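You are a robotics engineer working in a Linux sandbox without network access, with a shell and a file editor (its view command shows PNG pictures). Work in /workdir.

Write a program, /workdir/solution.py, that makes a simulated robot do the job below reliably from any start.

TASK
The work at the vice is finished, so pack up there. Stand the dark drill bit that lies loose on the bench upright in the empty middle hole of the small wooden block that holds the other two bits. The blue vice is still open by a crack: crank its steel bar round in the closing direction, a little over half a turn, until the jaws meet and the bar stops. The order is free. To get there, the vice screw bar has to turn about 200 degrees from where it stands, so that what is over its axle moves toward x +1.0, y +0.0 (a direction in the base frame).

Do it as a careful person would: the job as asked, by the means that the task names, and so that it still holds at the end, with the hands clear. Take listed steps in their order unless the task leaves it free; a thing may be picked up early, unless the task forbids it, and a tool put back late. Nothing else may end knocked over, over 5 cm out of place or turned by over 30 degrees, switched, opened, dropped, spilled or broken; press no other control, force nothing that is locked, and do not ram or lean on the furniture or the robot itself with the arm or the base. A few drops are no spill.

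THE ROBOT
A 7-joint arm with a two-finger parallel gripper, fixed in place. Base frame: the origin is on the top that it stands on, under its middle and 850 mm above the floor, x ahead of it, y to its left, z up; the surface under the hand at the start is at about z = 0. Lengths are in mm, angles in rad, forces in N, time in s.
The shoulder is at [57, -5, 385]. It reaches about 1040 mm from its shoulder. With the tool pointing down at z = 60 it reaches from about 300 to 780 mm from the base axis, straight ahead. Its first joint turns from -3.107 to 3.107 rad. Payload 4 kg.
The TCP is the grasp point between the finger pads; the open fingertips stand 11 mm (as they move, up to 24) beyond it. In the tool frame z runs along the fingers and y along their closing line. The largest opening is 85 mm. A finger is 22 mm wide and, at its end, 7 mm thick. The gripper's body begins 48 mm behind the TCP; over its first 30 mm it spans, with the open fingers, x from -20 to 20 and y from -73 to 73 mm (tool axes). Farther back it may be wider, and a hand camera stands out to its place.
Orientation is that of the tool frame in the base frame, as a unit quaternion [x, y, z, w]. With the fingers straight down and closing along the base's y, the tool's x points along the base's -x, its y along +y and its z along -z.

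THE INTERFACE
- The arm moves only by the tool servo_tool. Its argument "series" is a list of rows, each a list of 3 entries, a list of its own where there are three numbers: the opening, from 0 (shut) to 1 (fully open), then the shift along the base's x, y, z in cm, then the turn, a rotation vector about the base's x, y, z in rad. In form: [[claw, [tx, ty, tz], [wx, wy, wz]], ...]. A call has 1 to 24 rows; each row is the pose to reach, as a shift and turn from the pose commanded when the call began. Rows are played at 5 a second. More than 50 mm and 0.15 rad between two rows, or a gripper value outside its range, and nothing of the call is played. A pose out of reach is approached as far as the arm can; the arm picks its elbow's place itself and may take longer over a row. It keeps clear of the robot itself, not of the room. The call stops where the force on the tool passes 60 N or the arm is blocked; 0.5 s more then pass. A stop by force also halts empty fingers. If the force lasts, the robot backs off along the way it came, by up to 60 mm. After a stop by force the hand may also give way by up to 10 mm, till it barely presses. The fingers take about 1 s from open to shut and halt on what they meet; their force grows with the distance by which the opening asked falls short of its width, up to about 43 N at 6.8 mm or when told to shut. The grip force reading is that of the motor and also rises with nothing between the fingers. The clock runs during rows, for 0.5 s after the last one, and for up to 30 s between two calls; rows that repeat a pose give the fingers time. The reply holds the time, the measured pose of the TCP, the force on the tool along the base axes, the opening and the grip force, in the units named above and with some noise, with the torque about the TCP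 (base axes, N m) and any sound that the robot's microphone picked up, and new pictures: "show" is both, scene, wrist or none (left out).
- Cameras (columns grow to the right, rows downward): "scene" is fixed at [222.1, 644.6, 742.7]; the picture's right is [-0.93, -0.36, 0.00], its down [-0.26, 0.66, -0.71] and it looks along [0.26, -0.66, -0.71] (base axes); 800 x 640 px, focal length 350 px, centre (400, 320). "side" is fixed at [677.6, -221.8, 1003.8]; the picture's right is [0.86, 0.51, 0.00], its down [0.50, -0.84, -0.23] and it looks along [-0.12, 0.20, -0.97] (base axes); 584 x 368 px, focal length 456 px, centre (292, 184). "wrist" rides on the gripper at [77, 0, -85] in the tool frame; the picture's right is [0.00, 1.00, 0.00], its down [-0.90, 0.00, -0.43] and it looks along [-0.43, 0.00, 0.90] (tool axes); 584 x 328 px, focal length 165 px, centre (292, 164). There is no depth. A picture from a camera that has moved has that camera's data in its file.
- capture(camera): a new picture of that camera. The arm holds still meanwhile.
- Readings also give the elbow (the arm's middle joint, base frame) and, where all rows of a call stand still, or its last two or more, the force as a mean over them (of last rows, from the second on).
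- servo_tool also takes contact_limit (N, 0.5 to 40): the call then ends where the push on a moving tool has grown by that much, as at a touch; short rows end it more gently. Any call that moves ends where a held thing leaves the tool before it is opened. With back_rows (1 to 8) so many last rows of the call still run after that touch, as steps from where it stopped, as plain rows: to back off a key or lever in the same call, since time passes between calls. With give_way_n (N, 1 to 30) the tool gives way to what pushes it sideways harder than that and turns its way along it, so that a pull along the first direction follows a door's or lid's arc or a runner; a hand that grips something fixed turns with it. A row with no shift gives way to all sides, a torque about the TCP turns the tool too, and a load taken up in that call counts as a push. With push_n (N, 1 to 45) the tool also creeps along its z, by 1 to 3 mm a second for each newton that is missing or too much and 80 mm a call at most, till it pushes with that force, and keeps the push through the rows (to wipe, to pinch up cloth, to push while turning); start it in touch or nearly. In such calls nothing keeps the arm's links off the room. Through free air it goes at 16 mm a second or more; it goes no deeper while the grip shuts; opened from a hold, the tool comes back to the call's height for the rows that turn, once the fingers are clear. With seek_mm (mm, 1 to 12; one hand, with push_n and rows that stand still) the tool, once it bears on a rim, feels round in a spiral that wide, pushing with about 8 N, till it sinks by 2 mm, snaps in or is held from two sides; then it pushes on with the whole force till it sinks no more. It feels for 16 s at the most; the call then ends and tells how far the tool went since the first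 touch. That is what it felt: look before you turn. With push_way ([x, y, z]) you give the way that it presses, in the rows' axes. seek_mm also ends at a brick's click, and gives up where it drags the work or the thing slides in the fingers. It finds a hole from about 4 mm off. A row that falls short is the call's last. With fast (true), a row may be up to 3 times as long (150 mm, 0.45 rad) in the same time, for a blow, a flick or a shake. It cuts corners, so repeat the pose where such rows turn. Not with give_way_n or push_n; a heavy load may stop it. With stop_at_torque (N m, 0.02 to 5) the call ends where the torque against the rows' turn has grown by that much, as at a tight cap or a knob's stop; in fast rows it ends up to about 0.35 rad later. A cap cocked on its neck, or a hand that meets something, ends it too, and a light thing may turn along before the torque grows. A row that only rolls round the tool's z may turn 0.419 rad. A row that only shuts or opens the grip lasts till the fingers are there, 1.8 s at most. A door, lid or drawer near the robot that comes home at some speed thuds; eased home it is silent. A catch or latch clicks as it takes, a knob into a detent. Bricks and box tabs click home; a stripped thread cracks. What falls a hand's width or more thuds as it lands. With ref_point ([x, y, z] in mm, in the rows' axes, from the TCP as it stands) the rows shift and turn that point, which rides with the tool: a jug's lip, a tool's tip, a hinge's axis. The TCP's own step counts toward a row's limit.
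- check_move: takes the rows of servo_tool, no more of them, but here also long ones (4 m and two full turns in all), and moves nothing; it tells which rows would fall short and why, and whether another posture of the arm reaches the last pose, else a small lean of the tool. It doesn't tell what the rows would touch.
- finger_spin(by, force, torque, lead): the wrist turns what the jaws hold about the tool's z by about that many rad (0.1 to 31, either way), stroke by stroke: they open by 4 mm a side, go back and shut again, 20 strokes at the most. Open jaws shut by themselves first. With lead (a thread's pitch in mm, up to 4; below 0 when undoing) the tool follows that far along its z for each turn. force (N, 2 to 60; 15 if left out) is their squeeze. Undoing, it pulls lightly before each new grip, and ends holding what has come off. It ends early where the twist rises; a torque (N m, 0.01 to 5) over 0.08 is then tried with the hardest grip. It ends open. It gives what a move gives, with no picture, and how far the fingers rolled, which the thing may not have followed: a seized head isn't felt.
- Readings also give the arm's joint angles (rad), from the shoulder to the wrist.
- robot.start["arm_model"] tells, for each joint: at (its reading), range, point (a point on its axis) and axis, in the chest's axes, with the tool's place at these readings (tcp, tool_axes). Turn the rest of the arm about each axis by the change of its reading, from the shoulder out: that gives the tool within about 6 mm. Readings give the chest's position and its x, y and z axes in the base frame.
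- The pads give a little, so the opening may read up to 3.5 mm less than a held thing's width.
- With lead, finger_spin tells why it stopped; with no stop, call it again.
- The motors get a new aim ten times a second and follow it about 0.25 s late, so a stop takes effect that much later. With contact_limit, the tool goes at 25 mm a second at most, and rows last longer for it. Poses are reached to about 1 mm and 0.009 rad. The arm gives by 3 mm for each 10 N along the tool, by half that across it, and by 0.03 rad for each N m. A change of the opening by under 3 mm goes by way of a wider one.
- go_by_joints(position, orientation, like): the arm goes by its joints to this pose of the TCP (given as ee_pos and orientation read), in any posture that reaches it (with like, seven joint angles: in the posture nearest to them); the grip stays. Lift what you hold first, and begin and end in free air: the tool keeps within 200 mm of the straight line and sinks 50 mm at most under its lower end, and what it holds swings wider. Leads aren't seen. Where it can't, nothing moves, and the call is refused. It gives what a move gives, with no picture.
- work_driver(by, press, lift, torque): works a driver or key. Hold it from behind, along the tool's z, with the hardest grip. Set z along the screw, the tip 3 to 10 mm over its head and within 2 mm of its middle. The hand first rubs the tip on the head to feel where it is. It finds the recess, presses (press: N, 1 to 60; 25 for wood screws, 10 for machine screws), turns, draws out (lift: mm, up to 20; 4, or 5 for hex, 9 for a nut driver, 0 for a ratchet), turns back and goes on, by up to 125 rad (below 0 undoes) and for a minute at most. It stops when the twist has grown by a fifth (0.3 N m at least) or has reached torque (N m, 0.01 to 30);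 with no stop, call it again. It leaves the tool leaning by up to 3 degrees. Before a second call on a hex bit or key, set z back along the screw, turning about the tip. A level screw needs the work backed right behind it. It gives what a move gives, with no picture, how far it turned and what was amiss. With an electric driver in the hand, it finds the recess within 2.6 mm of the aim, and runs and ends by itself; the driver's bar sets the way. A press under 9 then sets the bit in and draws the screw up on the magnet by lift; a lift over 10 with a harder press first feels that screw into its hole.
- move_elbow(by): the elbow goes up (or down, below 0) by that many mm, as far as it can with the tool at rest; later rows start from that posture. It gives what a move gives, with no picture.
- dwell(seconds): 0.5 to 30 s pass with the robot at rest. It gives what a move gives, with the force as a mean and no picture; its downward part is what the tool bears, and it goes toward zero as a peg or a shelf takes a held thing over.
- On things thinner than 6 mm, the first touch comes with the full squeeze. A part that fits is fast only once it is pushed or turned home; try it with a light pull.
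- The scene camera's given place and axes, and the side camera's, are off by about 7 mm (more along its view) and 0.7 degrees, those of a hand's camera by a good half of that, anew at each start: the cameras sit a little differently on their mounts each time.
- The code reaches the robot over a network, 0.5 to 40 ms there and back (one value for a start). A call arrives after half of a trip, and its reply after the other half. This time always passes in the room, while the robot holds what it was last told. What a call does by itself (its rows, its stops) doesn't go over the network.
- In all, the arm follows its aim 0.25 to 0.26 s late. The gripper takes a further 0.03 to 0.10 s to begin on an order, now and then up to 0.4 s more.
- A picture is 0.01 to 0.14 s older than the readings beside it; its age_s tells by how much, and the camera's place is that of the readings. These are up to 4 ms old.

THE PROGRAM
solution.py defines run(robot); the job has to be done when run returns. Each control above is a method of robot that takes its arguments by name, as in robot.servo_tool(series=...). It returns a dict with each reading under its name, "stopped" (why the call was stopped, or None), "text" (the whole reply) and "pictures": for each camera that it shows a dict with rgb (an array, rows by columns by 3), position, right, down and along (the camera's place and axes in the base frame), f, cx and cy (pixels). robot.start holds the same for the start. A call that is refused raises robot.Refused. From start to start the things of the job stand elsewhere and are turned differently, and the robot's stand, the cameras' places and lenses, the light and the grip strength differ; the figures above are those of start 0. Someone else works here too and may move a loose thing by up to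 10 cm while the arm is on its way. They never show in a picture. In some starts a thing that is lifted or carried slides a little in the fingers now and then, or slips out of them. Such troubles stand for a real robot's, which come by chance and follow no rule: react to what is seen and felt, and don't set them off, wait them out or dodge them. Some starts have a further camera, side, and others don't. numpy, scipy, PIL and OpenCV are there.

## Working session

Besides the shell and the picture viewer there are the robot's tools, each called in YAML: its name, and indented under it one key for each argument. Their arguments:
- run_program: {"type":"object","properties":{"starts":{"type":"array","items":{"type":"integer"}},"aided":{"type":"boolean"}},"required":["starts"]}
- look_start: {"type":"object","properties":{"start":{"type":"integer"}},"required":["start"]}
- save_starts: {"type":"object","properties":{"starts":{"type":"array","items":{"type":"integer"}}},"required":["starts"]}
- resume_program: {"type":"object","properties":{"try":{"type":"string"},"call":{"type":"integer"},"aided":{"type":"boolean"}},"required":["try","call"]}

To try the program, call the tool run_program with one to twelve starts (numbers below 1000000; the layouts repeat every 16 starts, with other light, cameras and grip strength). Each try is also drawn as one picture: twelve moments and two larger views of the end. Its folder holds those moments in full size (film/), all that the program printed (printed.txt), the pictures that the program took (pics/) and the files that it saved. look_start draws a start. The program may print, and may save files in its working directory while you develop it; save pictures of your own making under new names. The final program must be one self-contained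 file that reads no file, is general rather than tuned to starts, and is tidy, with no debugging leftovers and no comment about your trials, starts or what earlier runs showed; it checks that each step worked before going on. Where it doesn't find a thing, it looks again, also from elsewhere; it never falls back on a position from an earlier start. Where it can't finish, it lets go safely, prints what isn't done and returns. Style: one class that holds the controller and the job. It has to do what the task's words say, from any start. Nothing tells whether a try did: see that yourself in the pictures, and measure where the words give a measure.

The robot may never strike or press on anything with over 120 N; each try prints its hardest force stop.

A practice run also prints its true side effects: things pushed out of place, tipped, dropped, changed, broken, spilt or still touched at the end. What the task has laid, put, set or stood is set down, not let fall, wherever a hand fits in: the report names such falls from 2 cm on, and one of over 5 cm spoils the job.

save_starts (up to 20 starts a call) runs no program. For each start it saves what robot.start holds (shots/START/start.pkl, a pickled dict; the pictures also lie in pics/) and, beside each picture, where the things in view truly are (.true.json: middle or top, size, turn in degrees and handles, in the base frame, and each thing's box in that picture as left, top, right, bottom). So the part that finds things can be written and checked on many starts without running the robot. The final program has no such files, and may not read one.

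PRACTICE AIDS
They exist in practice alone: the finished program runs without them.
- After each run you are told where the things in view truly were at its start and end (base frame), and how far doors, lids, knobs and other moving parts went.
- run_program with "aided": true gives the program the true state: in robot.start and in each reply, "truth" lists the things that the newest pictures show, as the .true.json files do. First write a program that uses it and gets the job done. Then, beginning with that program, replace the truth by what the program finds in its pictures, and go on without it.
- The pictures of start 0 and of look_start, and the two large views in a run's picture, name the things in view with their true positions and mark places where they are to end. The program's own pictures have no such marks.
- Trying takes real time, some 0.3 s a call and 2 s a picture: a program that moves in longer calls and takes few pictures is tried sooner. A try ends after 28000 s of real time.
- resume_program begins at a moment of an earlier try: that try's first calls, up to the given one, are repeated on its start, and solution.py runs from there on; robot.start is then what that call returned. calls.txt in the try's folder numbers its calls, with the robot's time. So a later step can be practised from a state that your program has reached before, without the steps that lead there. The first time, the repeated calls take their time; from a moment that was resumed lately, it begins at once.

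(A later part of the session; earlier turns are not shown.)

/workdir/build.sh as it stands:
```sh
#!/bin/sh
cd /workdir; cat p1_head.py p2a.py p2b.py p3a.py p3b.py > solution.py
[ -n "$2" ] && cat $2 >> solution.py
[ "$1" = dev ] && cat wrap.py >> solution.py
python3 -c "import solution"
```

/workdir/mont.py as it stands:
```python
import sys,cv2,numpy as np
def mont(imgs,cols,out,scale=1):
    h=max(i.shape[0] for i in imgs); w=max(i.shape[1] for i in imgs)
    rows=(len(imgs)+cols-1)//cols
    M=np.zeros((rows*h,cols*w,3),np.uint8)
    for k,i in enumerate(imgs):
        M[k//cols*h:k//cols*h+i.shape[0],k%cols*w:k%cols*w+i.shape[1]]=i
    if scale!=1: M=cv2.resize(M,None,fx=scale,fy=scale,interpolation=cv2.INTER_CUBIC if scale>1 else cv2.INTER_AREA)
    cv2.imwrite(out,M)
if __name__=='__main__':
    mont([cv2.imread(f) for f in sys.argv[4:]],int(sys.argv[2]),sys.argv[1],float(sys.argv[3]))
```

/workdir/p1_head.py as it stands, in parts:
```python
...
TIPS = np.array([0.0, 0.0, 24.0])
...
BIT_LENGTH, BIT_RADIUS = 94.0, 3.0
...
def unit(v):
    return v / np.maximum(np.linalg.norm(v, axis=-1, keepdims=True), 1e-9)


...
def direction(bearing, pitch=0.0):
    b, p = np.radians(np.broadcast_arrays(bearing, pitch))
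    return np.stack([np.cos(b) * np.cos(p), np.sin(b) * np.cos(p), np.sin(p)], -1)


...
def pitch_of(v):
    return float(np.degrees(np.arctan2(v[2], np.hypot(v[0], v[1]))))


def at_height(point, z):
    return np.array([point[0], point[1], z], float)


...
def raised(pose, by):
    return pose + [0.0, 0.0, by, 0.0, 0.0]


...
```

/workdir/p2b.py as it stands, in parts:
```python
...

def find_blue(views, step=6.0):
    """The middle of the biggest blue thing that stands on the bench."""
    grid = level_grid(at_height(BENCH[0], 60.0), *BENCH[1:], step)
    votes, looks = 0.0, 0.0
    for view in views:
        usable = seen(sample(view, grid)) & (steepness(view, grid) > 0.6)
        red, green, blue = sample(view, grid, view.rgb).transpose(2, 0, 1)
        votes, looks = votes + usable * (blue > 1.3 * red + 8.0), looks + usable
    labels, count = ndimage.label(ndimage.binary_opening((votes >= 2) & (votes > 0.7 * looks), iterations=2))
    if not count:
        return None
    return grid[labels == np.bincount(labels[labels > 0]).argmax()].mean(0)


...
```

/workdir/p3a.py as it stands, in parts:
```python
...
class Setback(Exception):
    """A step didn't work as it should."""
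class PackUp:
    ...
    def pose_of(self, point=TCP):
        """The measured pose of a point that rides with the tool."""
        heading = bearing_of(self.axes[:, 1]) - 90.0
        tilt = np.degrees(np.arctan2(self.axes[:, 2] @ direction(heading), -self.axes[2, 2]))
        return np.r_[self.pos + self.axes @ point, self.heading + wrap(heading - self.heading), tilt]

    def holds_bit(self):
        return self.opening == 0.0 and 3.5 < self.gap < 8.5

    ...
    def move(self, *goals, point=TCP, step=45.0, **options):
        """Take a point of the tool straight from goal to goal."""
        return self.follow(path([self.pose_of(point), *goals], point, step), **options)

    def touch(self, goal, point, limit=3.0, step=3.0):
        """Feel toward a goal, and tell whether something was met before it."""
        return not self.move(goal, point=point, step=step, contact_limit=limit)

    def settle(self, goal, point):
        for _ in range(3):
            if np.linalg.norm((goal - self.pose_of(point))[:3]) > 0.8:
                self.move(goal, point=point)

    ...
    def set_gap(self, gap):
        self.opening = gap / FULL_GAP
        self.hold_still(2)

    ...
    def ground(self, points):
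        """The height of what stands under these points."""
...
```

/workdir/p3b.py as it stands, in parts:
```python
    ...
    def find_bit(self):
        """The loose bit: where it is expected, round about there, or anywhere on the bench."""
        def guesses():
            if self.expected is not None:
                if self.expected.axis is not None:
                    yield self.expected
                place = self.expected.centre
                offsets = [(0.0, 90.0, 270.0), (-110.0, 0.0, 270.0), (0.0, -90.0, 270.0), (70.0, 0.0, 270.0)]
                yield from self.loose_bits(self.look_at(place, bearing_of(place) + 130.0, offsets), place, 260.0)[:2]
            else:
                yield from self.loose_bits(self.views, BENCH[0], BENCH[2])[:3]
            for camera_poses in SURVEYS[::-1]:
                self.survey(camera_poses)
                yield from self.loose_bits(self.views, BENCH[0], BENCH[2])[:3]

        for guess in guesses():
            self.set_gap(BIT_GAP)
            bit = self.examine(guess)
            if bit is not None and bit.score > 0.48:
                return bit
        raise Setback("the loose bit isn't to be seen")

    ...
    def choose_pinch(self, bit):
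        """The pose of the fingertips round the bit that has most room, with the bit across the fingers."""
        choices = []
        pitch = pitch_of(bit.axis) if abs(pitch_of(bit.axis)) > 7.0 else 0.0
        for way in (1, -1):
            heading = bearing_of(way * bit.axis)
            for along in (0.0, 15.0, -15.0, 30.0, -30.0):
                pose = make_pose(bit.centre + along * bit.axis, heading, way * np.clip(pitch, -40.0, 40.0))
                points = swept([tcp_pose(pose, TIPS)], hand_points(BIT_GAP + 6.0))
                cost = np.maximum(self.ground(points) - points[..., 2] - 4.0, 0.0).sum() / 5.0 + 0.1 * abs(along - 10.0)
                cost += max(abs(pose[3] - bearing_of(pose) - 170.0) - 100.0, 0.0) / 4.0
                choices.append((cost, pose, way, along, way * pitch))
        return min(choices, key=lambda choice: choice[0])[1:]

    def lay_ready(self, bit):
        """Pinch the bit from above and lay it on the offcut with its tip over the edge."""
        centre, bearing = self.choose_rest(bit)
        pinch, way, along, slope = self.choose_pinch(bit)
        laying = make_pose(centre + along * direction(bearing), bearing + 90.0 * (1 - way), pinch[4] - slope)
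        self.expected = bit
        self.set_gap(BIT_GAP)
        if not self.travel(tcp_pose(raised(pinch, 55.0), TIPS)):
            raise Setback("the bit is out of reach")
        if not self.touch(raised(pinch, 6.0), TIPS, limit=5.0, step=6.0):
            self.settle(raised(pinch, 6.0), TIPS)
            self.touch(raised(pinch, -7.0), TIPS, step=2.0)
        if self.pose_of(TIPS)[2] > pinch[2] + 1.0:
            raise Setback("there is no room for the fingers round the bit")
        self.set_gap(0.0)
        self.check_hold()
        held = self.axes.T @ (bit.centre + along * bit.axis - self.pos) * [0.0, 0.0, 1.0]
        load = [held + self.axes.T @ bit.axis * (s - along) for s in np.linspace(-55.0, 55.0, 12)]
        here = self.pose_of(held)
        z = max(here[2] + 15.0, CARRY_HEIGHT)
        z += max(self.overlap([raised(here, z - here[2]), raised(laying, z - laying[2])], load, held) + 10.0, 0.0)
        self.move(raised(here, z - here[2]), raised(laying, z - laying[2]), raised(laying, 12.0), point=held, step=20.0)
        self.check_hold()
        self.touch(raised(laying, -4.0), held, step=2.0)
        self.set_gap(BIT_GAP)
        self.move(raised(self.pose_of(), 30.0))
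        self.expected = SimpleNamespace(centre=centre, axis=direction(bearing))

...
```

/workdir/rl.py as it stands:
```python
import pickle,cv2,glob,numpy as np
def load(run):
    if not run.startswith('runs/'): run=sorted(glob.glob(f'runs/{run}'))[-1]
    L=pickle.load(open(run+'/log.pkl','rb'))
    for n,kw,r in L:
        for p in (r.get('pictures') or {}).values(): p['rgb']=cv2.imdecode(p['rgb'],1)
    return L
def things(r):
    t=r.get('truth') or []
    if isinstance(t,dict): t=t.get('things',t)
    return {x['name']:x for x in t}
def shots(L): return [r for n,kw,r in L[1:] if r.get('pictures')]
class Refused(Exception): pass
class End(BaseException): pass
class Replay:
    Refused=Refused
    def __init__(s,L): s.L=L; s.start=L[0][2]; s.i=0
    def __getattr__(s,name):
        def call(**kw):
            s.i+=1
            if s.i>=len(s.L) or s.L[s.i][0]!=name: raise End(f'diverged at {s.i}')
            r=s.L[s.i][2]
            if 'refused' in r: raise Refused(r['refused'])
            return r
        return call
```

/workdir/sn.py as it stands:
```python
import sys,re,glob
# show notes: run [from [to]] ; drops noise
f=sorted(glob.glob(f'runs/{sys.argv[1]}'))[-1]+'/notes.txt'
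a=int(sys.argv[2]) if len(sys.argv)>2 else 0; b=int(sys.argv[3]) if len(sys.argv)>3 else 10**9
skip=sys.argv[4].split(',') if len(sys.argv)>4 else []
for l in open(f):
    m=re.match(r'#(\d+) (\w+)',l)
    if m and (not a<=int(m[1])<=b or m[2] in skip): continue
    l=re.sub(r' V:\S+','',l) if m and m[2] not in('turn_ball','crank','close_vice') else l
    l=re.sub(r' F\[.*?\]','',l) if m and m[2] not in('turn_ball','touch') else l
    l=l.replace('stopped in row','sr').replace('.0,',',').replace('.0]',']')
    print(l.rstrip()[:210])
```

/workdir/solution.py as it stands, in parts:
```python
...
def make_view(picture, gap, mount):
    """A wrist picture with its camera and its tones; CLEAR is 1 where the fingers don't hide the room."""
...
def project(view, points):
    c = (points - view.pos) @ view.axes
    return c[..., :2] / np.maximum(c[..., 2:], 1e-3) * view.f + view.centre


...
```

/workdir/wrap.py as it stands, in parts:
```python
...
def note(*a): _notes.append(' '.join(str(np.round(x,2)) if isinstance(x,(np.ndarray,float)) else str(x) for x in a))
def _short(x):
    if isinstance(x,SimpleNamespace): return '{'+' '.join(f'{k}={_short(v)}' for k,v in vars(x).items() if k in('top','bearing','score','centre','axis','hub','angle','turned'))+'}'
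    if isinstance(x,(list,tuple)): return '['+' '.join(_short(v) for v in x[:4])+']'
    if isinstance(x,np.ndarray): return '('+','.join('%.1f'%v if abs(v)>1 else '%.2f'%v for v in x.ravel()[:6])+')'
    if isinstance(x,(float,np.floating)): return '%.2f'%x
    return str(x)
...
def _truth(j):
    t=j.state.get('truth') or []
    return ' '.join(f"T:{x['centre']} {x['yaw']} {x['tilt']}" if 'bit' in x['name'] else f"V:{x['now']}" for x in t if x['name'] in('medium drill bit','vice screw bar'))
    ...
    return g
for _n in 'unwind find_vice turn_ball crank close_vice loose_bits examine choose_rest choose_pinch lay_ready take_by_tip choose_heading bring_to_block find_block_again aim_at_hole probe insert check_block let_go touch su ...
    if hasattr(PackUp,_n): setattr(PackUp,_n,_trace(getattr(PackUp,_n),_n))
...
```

run_program:
  starts: [2,7,11,1,4]
  aided: true

```text
start 2: the program ran to its end; ended at 260 s after 214 calls; force stops 0; side effects: none; picture: runs/017_start2/film.png
truly, at the start (base frame, mm): medium drill bit middle [651.0, -28.0, 3.0], turned 180.0 degrees; bit block slot top [689.0, -494.0, 7.0], turned 8.0 degrees; vice screw bar middle [830.0, 198.0, 46.0], turned to 200.0 degrees (shut 0.0, open 200.0); timber batten middle [520.0, 50.0, 20.0], turned -178.0 degrees; marked pine block middle [500.0, -140.0, 18.0], turned -176.0 degrees; rusty steel plate middle [760.0, -160.0, 6.0], turned 175.0 degrees; wire wheel middle [700.0, -280.0, 25.0], turned 180.0 degrees; vice jaw middle [830.0, 123.0, 70.0], slid to 3.3 (shut 0.0, open 80.0); eye bolt middle [785.0, -265.0, 4.0], turned -75.0 degrees; cardboard box lid middle [265.0, -248.0, 76.0], turned -175.0 degrees
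truly, at the end (base frame, mm): medium drill bit middle [689.0, -493.0, 55.0], turned 41.0 degrees; bit block slot top [689.0, -493.0, 7.0], turned 8.0 degrees; vice screw bar middle [830.0, 195.0, 46.0], turned to 0.1 degrees (shut 0.0, open 200.0); thick drill bit middle [730.0, -487.0, 61.0], turned 8.0 degrees; thin drill bit middle [647.0, -499.0, 49.0], turned 8.0 degrees; drill bit block middle [689.0, -493.0, 15.0], turned 8.0 degrees; wire wheel middle [700.0, -280.0, 25.0], turned 180.0 degrees; coach bolt middle [820.0, -350.0, 12.0], turned -20.0 degrees; eye bolt middle [785.0, -265.0, 4.0], turned -75.0 degrees; white rag middle [486.0, -551.0, 22.0], its own corners [[598.0, -547.0, 3.0], [503.0, -629.0, 4.0], [364.0, -619.0, 3.0], [451.0, -438.0, 3.0]], 31% lying open; rusty steel plate middle [760.0, -160.0, 6.0], turned 175.0 degrees; bolt middle [890.0, -260.0, 9.0], turned -152.0 degrees; marked pine block middle [500.0, -140.0, 18.0], turned -176.0 degrees; polystyrene block middle [552.0, -704.0, 67.0], turned -157.0 degrees; cardboard box lid middle [265.0, -248.0, 76.0], turned -175.0 degrees
truly, parts that move: vice screw bar turns from 0 (shut) to 200 (open) degrees: 200 at the start, -0 to 200 on the way, 0.1 at the end; vice jaw slides from 0 (shut) to 80 (open) mm: 3.3 at the start, 0 to 3.3 on the way, 0 at the end; drill chuck turns from 0 (shut) to 360 (open) degrees: 0 at the start, 0 to 0 on the way, 0 at the end
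The vice is shut.
The bit stands in its hole.

start 7: the program ran to its end; ended at 283 s after 215 calls; force stops 0; side effects: none; picture: runs/017_start7/film.png
truly, at the start (base frame, mm): medium drill bit middle [601.0, -28.0, 3.0], turned 180.0 degrees; bit block slot top [612.0, -453.0, 7.0], turned -120.0 degrees; vice screw bar middle [780.0, 198.0, 46.0], turned to 200.0 degrees (shut 0.0, open 200.0); timber batten middle [470.0, 50.0, 20.0], turned -178.0 degrees; vice jaw middle [780.0, 123.0, 70.0], slid to 3.3 (shut 0.0, open 80.0); marked pine block middle [450.0, -140.0, 18.0], turned -176.0 degrees; rusty steel plate middle [710.0, -160.0, 6.0], turned 175.0 degrees
truly, at the end (base frame, mm): medium drill bit middle [612.0, -454.0, 55.0], turned 63.0 degrees; bit block slot top [612.0, -454.0, 7.0], turned -120.0 degrees; vice screw bar middle [780.0, 195.0, 46.0], turned to 0.2 degrees (shut 0.0, open 200.0); thick drill bit middle [591.0, -491.0, 61.0], turned -120.0 degrees; wire wheel middle [650.0, -280.0, 25.0], turned 180.0 degrees; drill bit block middle [612.0, -454.0, 15.0], turned -120.0 degrees; coach bolt middle [770.0, -350.0, 12.0], turned -20.0 degrees; eye bolt middle [735.0, -265.0, 4.0], turned -75.0 degrees; rusty steel plate middle [710.0, -160.0, 6.0], turned 175.0 degrees; marked pine block middle [450.0, -140.0, 18.0], turned -176.0 degrees; white rag middle [436.0, -551.0, 22.0], its own corners [[548.0, -547.0, 3.0], [453.0, -629.0, 4.0], [314.0, -619.0, 3.0], [401.0, -438.0, 3.0]], 31% lying open; bolt middle [840.0, -260.0, 9.0], turned -152.0 degrees; polystyrene block middle [502.0, -704.0, 67.0], turned -157.0 degrees; cardboard box lid middle [215.0, -248.0, 76.0], turned -175.0 degrees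; sealed battery middle [197.0, -492.0, 48.0], turned -179.0 degrees; timber batten middle [470.0, 50.0, 20.0], turned -178.0 degrees
truly, parts that move: vice screw bar turns from 0 (shut) to 200 (open) degrees: 200 at the start, -0 to 200 on the way, 0.2 at the end; vice jaw slides from 0 (shut) to 80 (open) mm: 3.3 at the start, 0 to 3.3 on the way, 0 at the end; drill chuck turns from 0 (shut) to 360 (open) degrees: 0 at the start, 0 to 0 on the way, 0 at the end
The vice is shut.
The bit stands in its hole.

start 11: the program ran to its end; ended at 249 s after 208 calls; force stops 0; side effects: none; picture: runs/017_start11/film.png
truly, at the start (base frame, mm): medium drill bit middle [651.0, -28.0, 3.0], turned 180.0 degrees; bit block slot top [670.0, -414.0, 7.0], turned -67.0 degrees; vice screw bar middle [830.0, 198.0, 46.0], turned to 200.0 degrees (shut 0.0, open 200.0); timber batten middle [520.0, 50.0, 20.0], turned -178.0 degrees; marked pine block middle [500.0, -140.0, 18.0], turned -176.0 degrees; rusty steel plate middle [760.0, -160.0, 6.0], turned 175.0 degrees; vice jaw middle [830.0, 123.0, 70.0], slid to 3.3 (shut 0.0, open 80.0); wire wheel middle [700.0, -280.0, 25.0], turned 180.0 degrees; cardboard box lid middle [265.0, -248.0, 76.0], turned -175.0 degrees; eye bolt middle [785.0, -265.0, 4.0], turned -75.0 degrees; thin drill bit middle [653.0, -376.0, 49.0], turned -67.0 degrees
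truly, at the end (base frame, mm): medium drill bit middle [669.0, -412.0, 55.0], turned 125.0 degrees; bit block slot top [669.0, -413.0, 7.0], turned -67.0 degrees; vice screw bar middle [830.0, 195.0, 46.0], turned to -0.0 degrees (shut 0.0, open 200.0); wire wheel middle [700.0, -280.0, 25.0], turned 180.0 degrees; thick drill bit middle [686.0, -451.0, 61.0], turned -67.0 degrees; drill bit block middle [669.0, -413.0, 15.0], turned -67.0 degrees; eye bolt middle [785.0, -265.0, 4.0], turned -75.0 degrees; coach bolt middle [820.0, -350.0, 12.0], turned -20.0 degrees; rusty steel plate middle [760.0, -160.0, 6.0], turned 175.0 degrees; marked pine block middle [500.0, -140.0, 18.0], turned -176.0 degrees; bolt middle [890.0, -260.0, 9.0], turned -152.0 degrees; white rag middle [486.0, -551.0, 22.0], its own corners [[598.0, -547.0, 3.0], [503.0, -629.0, 4.0], [364.0, -619.0, 3.0], [451.0, -438.0, 3.0]], 31% lying open; cardboard box lid middle [265.0, -248.0, 76.0], turned -175.0 degrees; timber batten middle [520.0, 50.0, 20.0], turned -178.0 degrees; polystyrene block middle [552.0, -704.0, 67.0], turned -157.0 degrees
truly, parts that move: vice screw bar turns from 0 (shut) to 200 (open) degrees: 200 at the start, -0 to 200 on the way, -0 at the end; vice jaw slides from 0 (shut) to 80 (open) mm: 3.3 at the start, 0 to 3.3 on the way, -0 at the end; drill chuck turns from 0 (shut) to 360 (open) degrees: 0 at the start, 0 to 0 on the way, 0 at the end
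The vice is shut.
The bit stands in its hole.

start 1: the program ran to its end; ended at 236 s after 207 calls; force stops 0; side effects: none; picture: runs/017_start1/film.png
truly, at the start (base frame, mm): medium drill bit middle [651.0, -28.0, 3.0], turned 180.0 degrees; bit block slot top [533.0, -261.0, 7.0], turned 141.0 degrees; vice screw bar middle [830.0, 198.0, 46.0], turned to 200.0 degrees (shut 0.0, open 200.0); cardboard box lid middle [265.0, -248.0, 76.0], turned -175.0 degrees; sealed battery middle [247.0, -492.0, 48.0], turned -179.0 degrees; thick drill bit middle [500.0, -235.0, 61.0], turned 141.0 degrees; drill chuck middle [90.0, -254.0, 36.0], turned to 0.0 degrees (shut 0.0, open 360.0); drill plug middle [92.0, -193.0, 21.0], turned 32.0 degrees; card scrap middle [139.0, -155.0, 2.0], turned -160.0 degrees; drill bit block middle [533.0, -261.0, 15.0], turned 141.0 degrees; grey drill cord middle [-1.0, -283.0, 57.0]; long card packer middle [33.0, -335.0, 21.0], turned -175.0 degrees; marked pine block middle [500.0, -140.0, 18.0], turned -176.0 degrees; mower battery middle [217.0, -625.0, 79.0], turned -179.0 degrees; cream charger black clamp lever middle [45.0, -413.0, 7.0], turned to -0.0 degrees (shut 0.0, open 28.0); cardboard drill box middle [10.0, -269.0, 37.0], turned -175.0 degrees
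truly, at the end (base frame, mm): medium drill bit middle [532.0, -262.0, 55.0], turned 128.0 degrees; bit block slot top [533.0, -261.0, 7.0], turned 141.0 degrees; vice screw bar middle [830.0, 195.0, 46.0], turned to -0.0 degrees (shut 0.0, open 200.0); thick drill bit middle [500.0, -235.0, 61.0], turned 141.0 degrees; marked pine block middle [500.0, -140.0, 18.0], turned -176.0 degrees; thin drill bit middle [565.0, -288.0, 49.0], turned 141.0 degrees; drill bit block middle [533.0, -261.0, 15.0], turned 141.0 degrees; cardboard box lid middle [265.0, -248.0, 76.0], turned -175.0 degrees; timber batten middle [520.0, 50.0, 20.0], turned -178.0 degrees; wire wheel middle [700.0, -280.0, 25.0], turned 180.0 degrees; rusty steel plate middle [760.0, -160.0, 6.0], turned 175.0 degrees; eye bolt middle [785.0, -265.0, 4.0], turned -75.0 degrees; card scrap middle [139.0, -155.0, 2.0], turned -160.0 degrees; coach bolt middle [820.0, -350.0, 12.0], turned -20.0 degrees; white rag middle [486.0, -551.0, 22.0], its own corners [[598.0, -547.0, 3.0], [503.0, -629.0, 4.0], [364.0, -619.0, 3.0], [451.0, -438.0, 3.0]], 31% lying open; drill plug middle [92.0, -193.0, 21.0], turned 32.0 degrees
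truly, parts that move: vice screw bar turns from 0 (shut) to 200 (open) degrees: 200 at the start, -0 to 200 on the way, -0 at the end; drill chuck turns from 0 (shut) to 360 (open) degrees: 0 at the start, 0 to 0 on the way, 0 at the end; cream charger black clamp lever turns from 0 (shut) to 28 (open) degrees: -0 at the start, -0 to -0 on the way, -0 at the end; vice jaw slides from 0 (shut) to 80 (open) mm: 3.3 at the start, 0 to 3.3 on the way, 0 at the end
The vice is shut.
The bit stands in its hole.

start 4: the program ran to its end; ended at 768 s after 744 calls; force stops 0; side effects: none; picture: runs/017_start4/film.png
truly, at the start (base frame, mm): medium drill bit middle [651.0, -28.0, 3.0], turned 180.0 degrees; bit block slot top [488.0, -264.0, 7.0], turned -164.0 degrees; vice screw bar middle [830.0, 198.0, 46.0], turned to 200.0 degrees (shut 0.0, open 200.0); timber batten middle [520.0, 50.0, 20.0], turned -178.0 degrees; vice jaw middle [830.0, 123.0, 70.0], slid to 3.3 (shut 0.0, open 80.0); marked pine block middle [500.0, -140.0, 18.0], turned -176.0 degrees
truly, at the end (base frame, mm): medium drill bit middle [506.0, -82.0, 29.0], turned 17.0 degrees; bit block slot top [488.0, -264.0, 7.0], turned -164.0 degrees; vice screw bar middle [830.0, 195.0, 46.0], turned to 0.0 degrees (shut 0.0, open 200.0); marked pine block middle [500.0, -140.0, 18.0], turned -176.0 degrees; timber batten middle [520.0, 50.0, 20.0], turned -178.0 degrees; thin drill bit middle [528.0, -253.0, 49.0], turned -164.0 degrees; thick drill bit middle [447.0, -276.0, 61.0], turned -164.0 degrees; drill bit block middle [488.0, -264.0, 15.0], turned -164.0 degrees; rusty steel plate middle [760.0, -160.0, 6.0], turned 175.0 degrees; wire wheel middle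 [700.0, -280.0, 25.0], turned 180.0 degrees; cardboard box lid middle [265.0, -248.0, 76.0], turned -175.0 degrees; eye bolt middle [785.0, -265.0, 4.0], turned -75.0 degrees; vice jaw middle [830.0, 120.0, 70.0], slid to 0.0 (shut 0.0, open 80.0); coach bolt middle [820.0, -350.0, 12.0], turned -20.0 degrees
truly, parts that move: vice screw bar turns from 0 (shut) to 200 (open) degrees: 200 at the start, 0 to 200 on the way, 0 at the end; vice jaw slides from 0 (shut) to 80 (open) mm: 3.3 at the start, 0 to 3.3 on the way, 0 at the end; drill chuck turns from 0 (shut) to 360 (open) degrees: 0 at the start, 0 to 0 on the way, 0 at the end; cream charger black clamp lever turns from 0 (shut) to 28 (open) degrees: -0 at the start, -0 to -0 on the way, -0 at the end
Trying again: the bit isn't in the fingers.
Trying again: there is no room for the fingers round the bit.
Trying again: there is no room for the fingers round the bit.
Trying again: there is no room for the fingers round the bit.
Trying again: there is no room for the fingers round the bit.
Trying again: there is no room for the fingers round the bit.
Trying again: there is no room for the fingers round the bit.
Trying again: there is no room for the fingers round the bit.
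Trying again: there is no room for the fingers round the bit.
Trying again: there is no room for the fingers round the bit.
Trying again: there is no room for the fingers round the bit.
Trying again: there is no room for the fingers round the bit.
Trying again: there is no room for the fingers round the bit.
Trying again: the bit isn't in the fingers.
Trying again: the bit isn't in the fingers.
The vice is shut.
Not done: the bit doesn't stand in its hole.
```

```bash
cd /workdir && cp solution.py keep_dev_017.py; ./build.sh; cp solution.py keep_017.py; python3 sn.py 017_start4 140 340 turn_ball,unwind,overhang,choose_rest,let_go,find_box,fit_foot,fit_hole,standing_looks,loose_bits,hole_filled,check_block | cut -c1-190; python3 sn.py 017_start4 640 760 turn_ball,unwind,overhang,choose_rest,let_go,find_box,fit_foot,fit_hole,standing_looks,loose_bits,hole_filled,check_block | cut -c1-190
cat > pv.py <<'EOF'
from rl import *
from solution import *
import re,sys
# pv.py run call... : crops round the true bit in the last picture(s) up to each call
run=sys.argv[1]; L=load(run); N=open(sorted(glob.glob(f'runs/{run}'))[-1]+'/notes.txt').read()
m=re.search(r'calibrate (\(.*?\))',N); mount=np.array(eval(m[1])) if m else np.zeros(6)
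ims=[]
for c in sys.argv[2:]:
    for i in [i for i in range(int(c),0,-1) if L[i][2].get('pictures')][:2][::-1]:
        r=L[i][2]; v=make_view(r['pictures']['wrist'],r['finger_gap'],mount); b=things(r).get('medium drill bit')
        x,y=project(v,np.array(b['centre'])).astype(int) if b else (292,120)
        ims.append(cv2.resize(cv2.getRectSubPix(v.rgb.astype('uint8')[...,::-1],(180,140),(int(x),int(y))),None,fx=3,fy=3,interpolation=cv2.INTER_CUBIC))
from mont import mont
mont(ims,2,'v/a.png')
EOF
python3 pv.py 017_start4 240
```

```text
#144 touch False  | p(650.5,-11.3,30.1,93,0.32) g16.0 F[-1, -0.3, -0.1] q6=0.8  T:[651, -28, 3] 180.0 90
#146 touch True  | p(649.5,-11.7,24.5,92.4,-0.40) g16.0 F[-0.4, -0.5, 0.9] q6=0.7 sr 6: the force on T:[651, -28, 3] 180.0 90
#148 lay_ready !Setback("the bit isn't in the fingers")  | p(574.7,-65.8,82.3,93.3,0.00) g0.0 q6=0.6 sr 10: the held th T:[634, -41, 3] -170.0 90
#194 examine {centre=(633.7,-40.7,-0.51) axis=(-0.17,0.97,-0.15) score=0.59}  | p(674.5,15.2,116.3,99.7,0.42) g16.1 q6=1.0  T:[634, -41, 3] -170.0 90
#194 choose_pinch [(633.7,-40.7,-0.51,100.1,-8.9) 1 0.00 -8.91]  | p(674.5,15.2,116.3,99.7,0.42) g16.1 q6=1.0  T:[634, -41, 3] -170.0 90
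#199 touch False  | p(632.9,-36.2,27.1,100.1,-9.0) g16.1 F[0.2, -0.3, 0.7] q6=0.6  T:[634, -41, 3] -170.0 90
#202 touch True  | p(632.4,-36.9,25.7,100.1,-9.0) g16.1 F[-0.1, 0.3, -0.2] q6=0.6 sr 4: the force on T:[634, -41, 3] -170.0 90
#202 lay_ready !Setback('there is no room for the fingers round the bit')  | p(632.4,-36.9,25.7,100.1,-9.0) g16.1 q6=0.6 sr 4: the force on T:[634, -41, 3] -170.0 90
#231 examine {centre=(634,-40.4,0.22) axis=(-0.15,0.98,-0.09) score=0.56}  | p(674,16,114.1,99.7,0.66) g16.1 q6=1.0  T:[634, -41, 3] -170.0 90
#231 choose_pinch [(631.7,-25.7,-1.1,98.8,0.00) 1 15.00 0.00]  | p(674,16,114.1,99.7,0.66) g16.1 q6=1.0  T:[634, -41, 3] -170.0 90
#236 touch False  | p(631,-25.8,27.2,98.8,-0.16) g16.1 F[-0.1, -0.3, 0] q6=0.7  T:[634, -41, 3] -170.0 90
#240 touch True  | p(631.2,-25.4,24.5,98.9,-0.16) g16.1 F[-0.5, -0.7, 0.9] q6=0.7 sr 5: the force on T:[634, -41, 3] -170.0 90
#240 lay_ready !Setback('there is no room for the fingers round the bit')  | p(631.2,-25.4,24.5,98.9,-0.16) g16.1 q6=0.7 sr 5: the force on T:[634, -41, 3] -170.0 90
#269 examine {centre=(633.9,-41.2,0.17) axis=(-0.18,0.98,-0.07) score=0.59}  | p(676.6,15.9,114.5,99.1,0.58) g16.1 q6=1.0  T:[634, -41, 3] -170.0 90
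#269 choose_pinch [(631.2,-26.5,-0.93,100.2,0.00) 1 15.00 0.00]  | p(676.6,15.9,114.5,99.1,0.58) g16.1 q6=1.0  T:[634, -41, 3] -170.0 90
#274 touch False  | p(631.4,-25.3,29.7,100.6,0.07) g16.1 F[0.9, -0.1, 0] q6=0.7  T:[634, -41, 3] -170.0 90
#278 touch True  | p(631.5,-26.4,24.4,100.6,0.00) g16.1 F[0, -0.3, 0.5] q6=0.7 sr 5: the force on T:[634, -41, 3] -170.0 90
#278 lay_ready !Setback('there is no room for the fingers round the bit')  | p(631.5,-26.4,24.4,100.6,0.00) g16.1 q6=0.7 sr 5: the force on T:[634, -41, 3] -170.0 90
#307 examine {centre=(634,-41,-0.63) axis=(-0.16,0.98,-0.10) score=0.56}  | p(675.4,16.9,117.8,100.1,0.73) g16.1 q6=1.0  T:[634, -41, 3] -170.0 90
#307 choose_pinch [(631.6,-26.3,-2.2,99.4,0.00) 1 15.00 0.00]  | p(675.4,16.9,117.8,100.1,0.73) g16.1 q6=1.0  T:[634, -41, 3] -170.0 90
#312 touch False  | p(632,-27.4,28,99.3,-0.09) g16.1 F[0.2, 0.1, 0.3] q6=0.7  T:[634, -41, 3] -170.0 90
#315 touch True  | p(632.8,-27.1,24.2,99.3,-0.09) g16.1 F[0.4, 0.4, 0.8] q6=0.7 sr 4: the force on T:[634, -41, 3] -170.0 90
#315 lay_ready !Setback('there is no room for the fingers round the bit')  | p(632.8,-27.1,24.2,99.3,-0.09) g16.1 q6=0.7 sr 4: the force on T:[634, -41, 3] -170.0 90
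#643 touch False  | p(630.7,-24.3,33.7,99,-0.09) g16.1 F[0.2, -0.3, 0.1] q6=0.7  T:[634, -41, 3] -170.0 90
#645 touch True  | p(631.4,-26.2,24.4,99.5,-0.09) g16.1 F[-0.7, -0.7, 1.1] q6=0.7 sr 5: the force on T:[634, -41, 3] -170.0 90
#648 touch True  | p(540.2,-87.1,59,94.1,0.16) g5.5 F[-1.1, 0.5, -0.3] q6=0.5 sr 9: the force on T:[541, -102, 38] -176.0 90
#650 lay_ready None  | p(541.4,-87.4,89.8,94.1,0.08) g16.0 q6=0.6  T:[541, -102, 38] -176.0 90
#678 examine {centre=(540.5,-100,38.0) axis=(-0.10,0.99,-0.03) score=0.73}  | p(588.8,-51.6,154.6,94.1,0.49) g16.0 q6=0.8  T:[541, -102, 38] -176.0 90
#683 touch False  | p(535.8,-59.3,46.2,96.1,-50.2) g16.0 F[-0.2, 0.5, 0.1] q6=0.6  T:[541, -102, 38] -176.0 90
#685 take_by_tip None  | p(535.9,-59.1,45.6,95.6,-49.5) g5.5 q6=0.6  T:[540, -102, 38] -174.0 90
#686 bring_to_block !Setback("the bit isn't in the fingers")  | p(537.9,-87.5,123.2,95.6,-8.7) g0.0 q6=0.6 sr 9: the held thi T:[507, -79, 28] 16.0 124
#686 insert !Setback("the bit isn't in the fingers")  | p(537.9,-87.5,123.2,95.6,-8.7) g0.0 q6=0.6 sr 9: the held thi T:[507, -79, 28] 16.0 124
#732 examine {centre=(506.1,-77.3,25.4) axis=(-0.04,0.83,-0.55) score=0.70}  | p(554.1,-25,141.5,93,0.49) g16.2 q6=0.7  T:[507, -79, 28] 16.0 124
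#732 choose_pinch [(505.5,-64.8,17.1,92.8,-33.5) 1 15.00 -33.54]  | p(554.1,-25,141.5,93,0.49) g16.2 q6=0.7  T:[507, -79, 28] 16.0 124
#737 touch False  | p(505.8,-51,43.3,92.7,-33.4) g16.2 F[0.4, 0, 0.3] q6=0.4  T:[507, -79, 28] 16.0 124
#740 touch False  | p(505.6,-51.3,28.5,92.9,-33.5) g16.2 F[-0.3, 0.1, 0.1] q6=0.4  T:[507, -79, 28] 16.0 124
#742 lay_ready !Setback("the bit isn't in the fingers")  | p(527.2,-77.4,75.2,93.4,-12.5) g0.0 q6=0.5 sr 8: the held thi T:[506, -82, 29] 17.0 127
```

View /workdir/v/a.png

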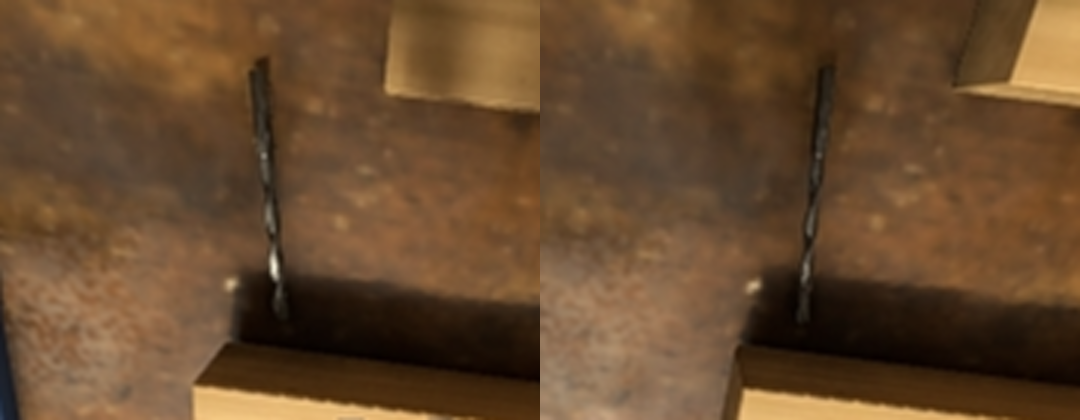

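```bash
cd /workdir && cat > ed.py <<'EOF'
def sub(f,a,b):
    s=open(f).read(); assert s.count(a)>=1,(f,a); open(f,'w').write(s.replace(a,b))
def between(f,a,b,new):
    s=open(f).read(); i=s.index(a); j=s.index(b,i); open(f,'w').write(s[:i]+new+s[j:])
EOF
python3 - <<'EOF'
from ed import *
f='p3b.py'
sub('p2b.py','''def find_blue(''','''def rested(bit):
    """The bit with a small slope taken as none, and no lower than the bench."""
    axis = bit.axis if abs(pitch_of(bit.axis)) > 12.0 else unit(at_height(bit.axis, 0.0))
    lowest = BIT_RADIUS + abs(axis[2]) * BIT_LENGTH / 2.0
    return SimpleNamespace(centre=at_height(bit.centre, max(bit.centre[2], lowest)), axis=axis, score=bit.score)


def find_blue(''')
sub(f,"                return bit\n","                return rested(bit)\n")
sub(f,"        pitch = pitch_of(bit.axis) if abs(pitch_of(bit.axis)) > 7.0 else 0.0\n","        pitch = pitch_of(bit.axis)\n")
between(f,'''        if not self.touch(raised(pinch, 6.0), TIPS, limit=5.0''','''        self.set_gap(0.0)''','''        if self.touch(raised(pinch, 7.0), TIPS, limit=5.0, step=6.0):
            self.make_room(pinch)
            raise Setback("there was no room for the fingers round the bit")
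        self.settle(raised(pinch, 7.0), TIPS)
        self.touch(raised(pinch, -7.0), TIPS, step=2.0)
''')
sub(f,'''    def lay_ready(self, bit):''','''    def make_room(self, pinch):
        """Come down on the bit's free side, and with the back of a finger ease away what stands on its other."""
        aside = direction(pinch[3] + 90.0)
        left, right = (self.ground(pinch[:3] + way * np.outer(np.arange(6.0, 27.0, 4.0), aside)).mean() for way in (1, -1))
        free = np.r_[aside if left < right else -aside, 0.0, 0.0]
        for shift in (12.0, 24.0, -12.0):
            self.move(raised(self.pose_of(TIPS), 15.0), raised(pinch + shift * free, 55.0), point=TIPS)
            if not self.touch(raised(pinch + shift * free, 9.0), TIPS, limit=5.0, step=6.0):
                self.touch(raised(pinch - 3.0 * np.sign(shift) * free, 9.0), TIPS, limit=15.0)
                self.move(raised(pinch, 9.0), point=TIPS)
                return

    def lay_ready(self, bit):''')
sub('wrap.py',"choose_pinch lay_ready","choose_pinch make_room lay_ready")
EOF
cat > xdrop.py <<'EOF'

# dev: random drops
import random as _random
_follow=PackUp.follow
_D={'left':6,'at':None}
def _drop_follow(self,poses,**o):
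    held=self.holds_bit()
    if not held: _D['at']=None
    if held and _D['left']>0:
        if _D['at'] is None:
            _D['at']=_random.randint(4,13) if self.foot is None and _random.random()<.5 else _random.randint(5,50) if self.foot is not None else 999
        if _D['at']<len(poses):
            _follow(self,poses[:_D['at']+1],**o); _D['left']-=1; _D['at']=None
            self.state=self.robot.servo_tool(series=[[0.16,[0,0,0],[0,0,0]]]*2+[[0,[0,0,0],[0,0,0]]]*2)
            note('DROP',_short(self.pose_of()),_truth(self)); return False
        _D['at']-=len(poses)
    return _follow(self,poses,**o)
PackUp.follow=_drop_follow
PackUp.close_vice=lambda self: True
EOF
sed -i 's/^VICE_PATIENCE,BIT_PATIENCE=.*/VICE_PATIENCE,BIT_PATIENCE=200.,800./' wrap.py; ./build.sh dev xdrop.py
```

```text
(no output)
```

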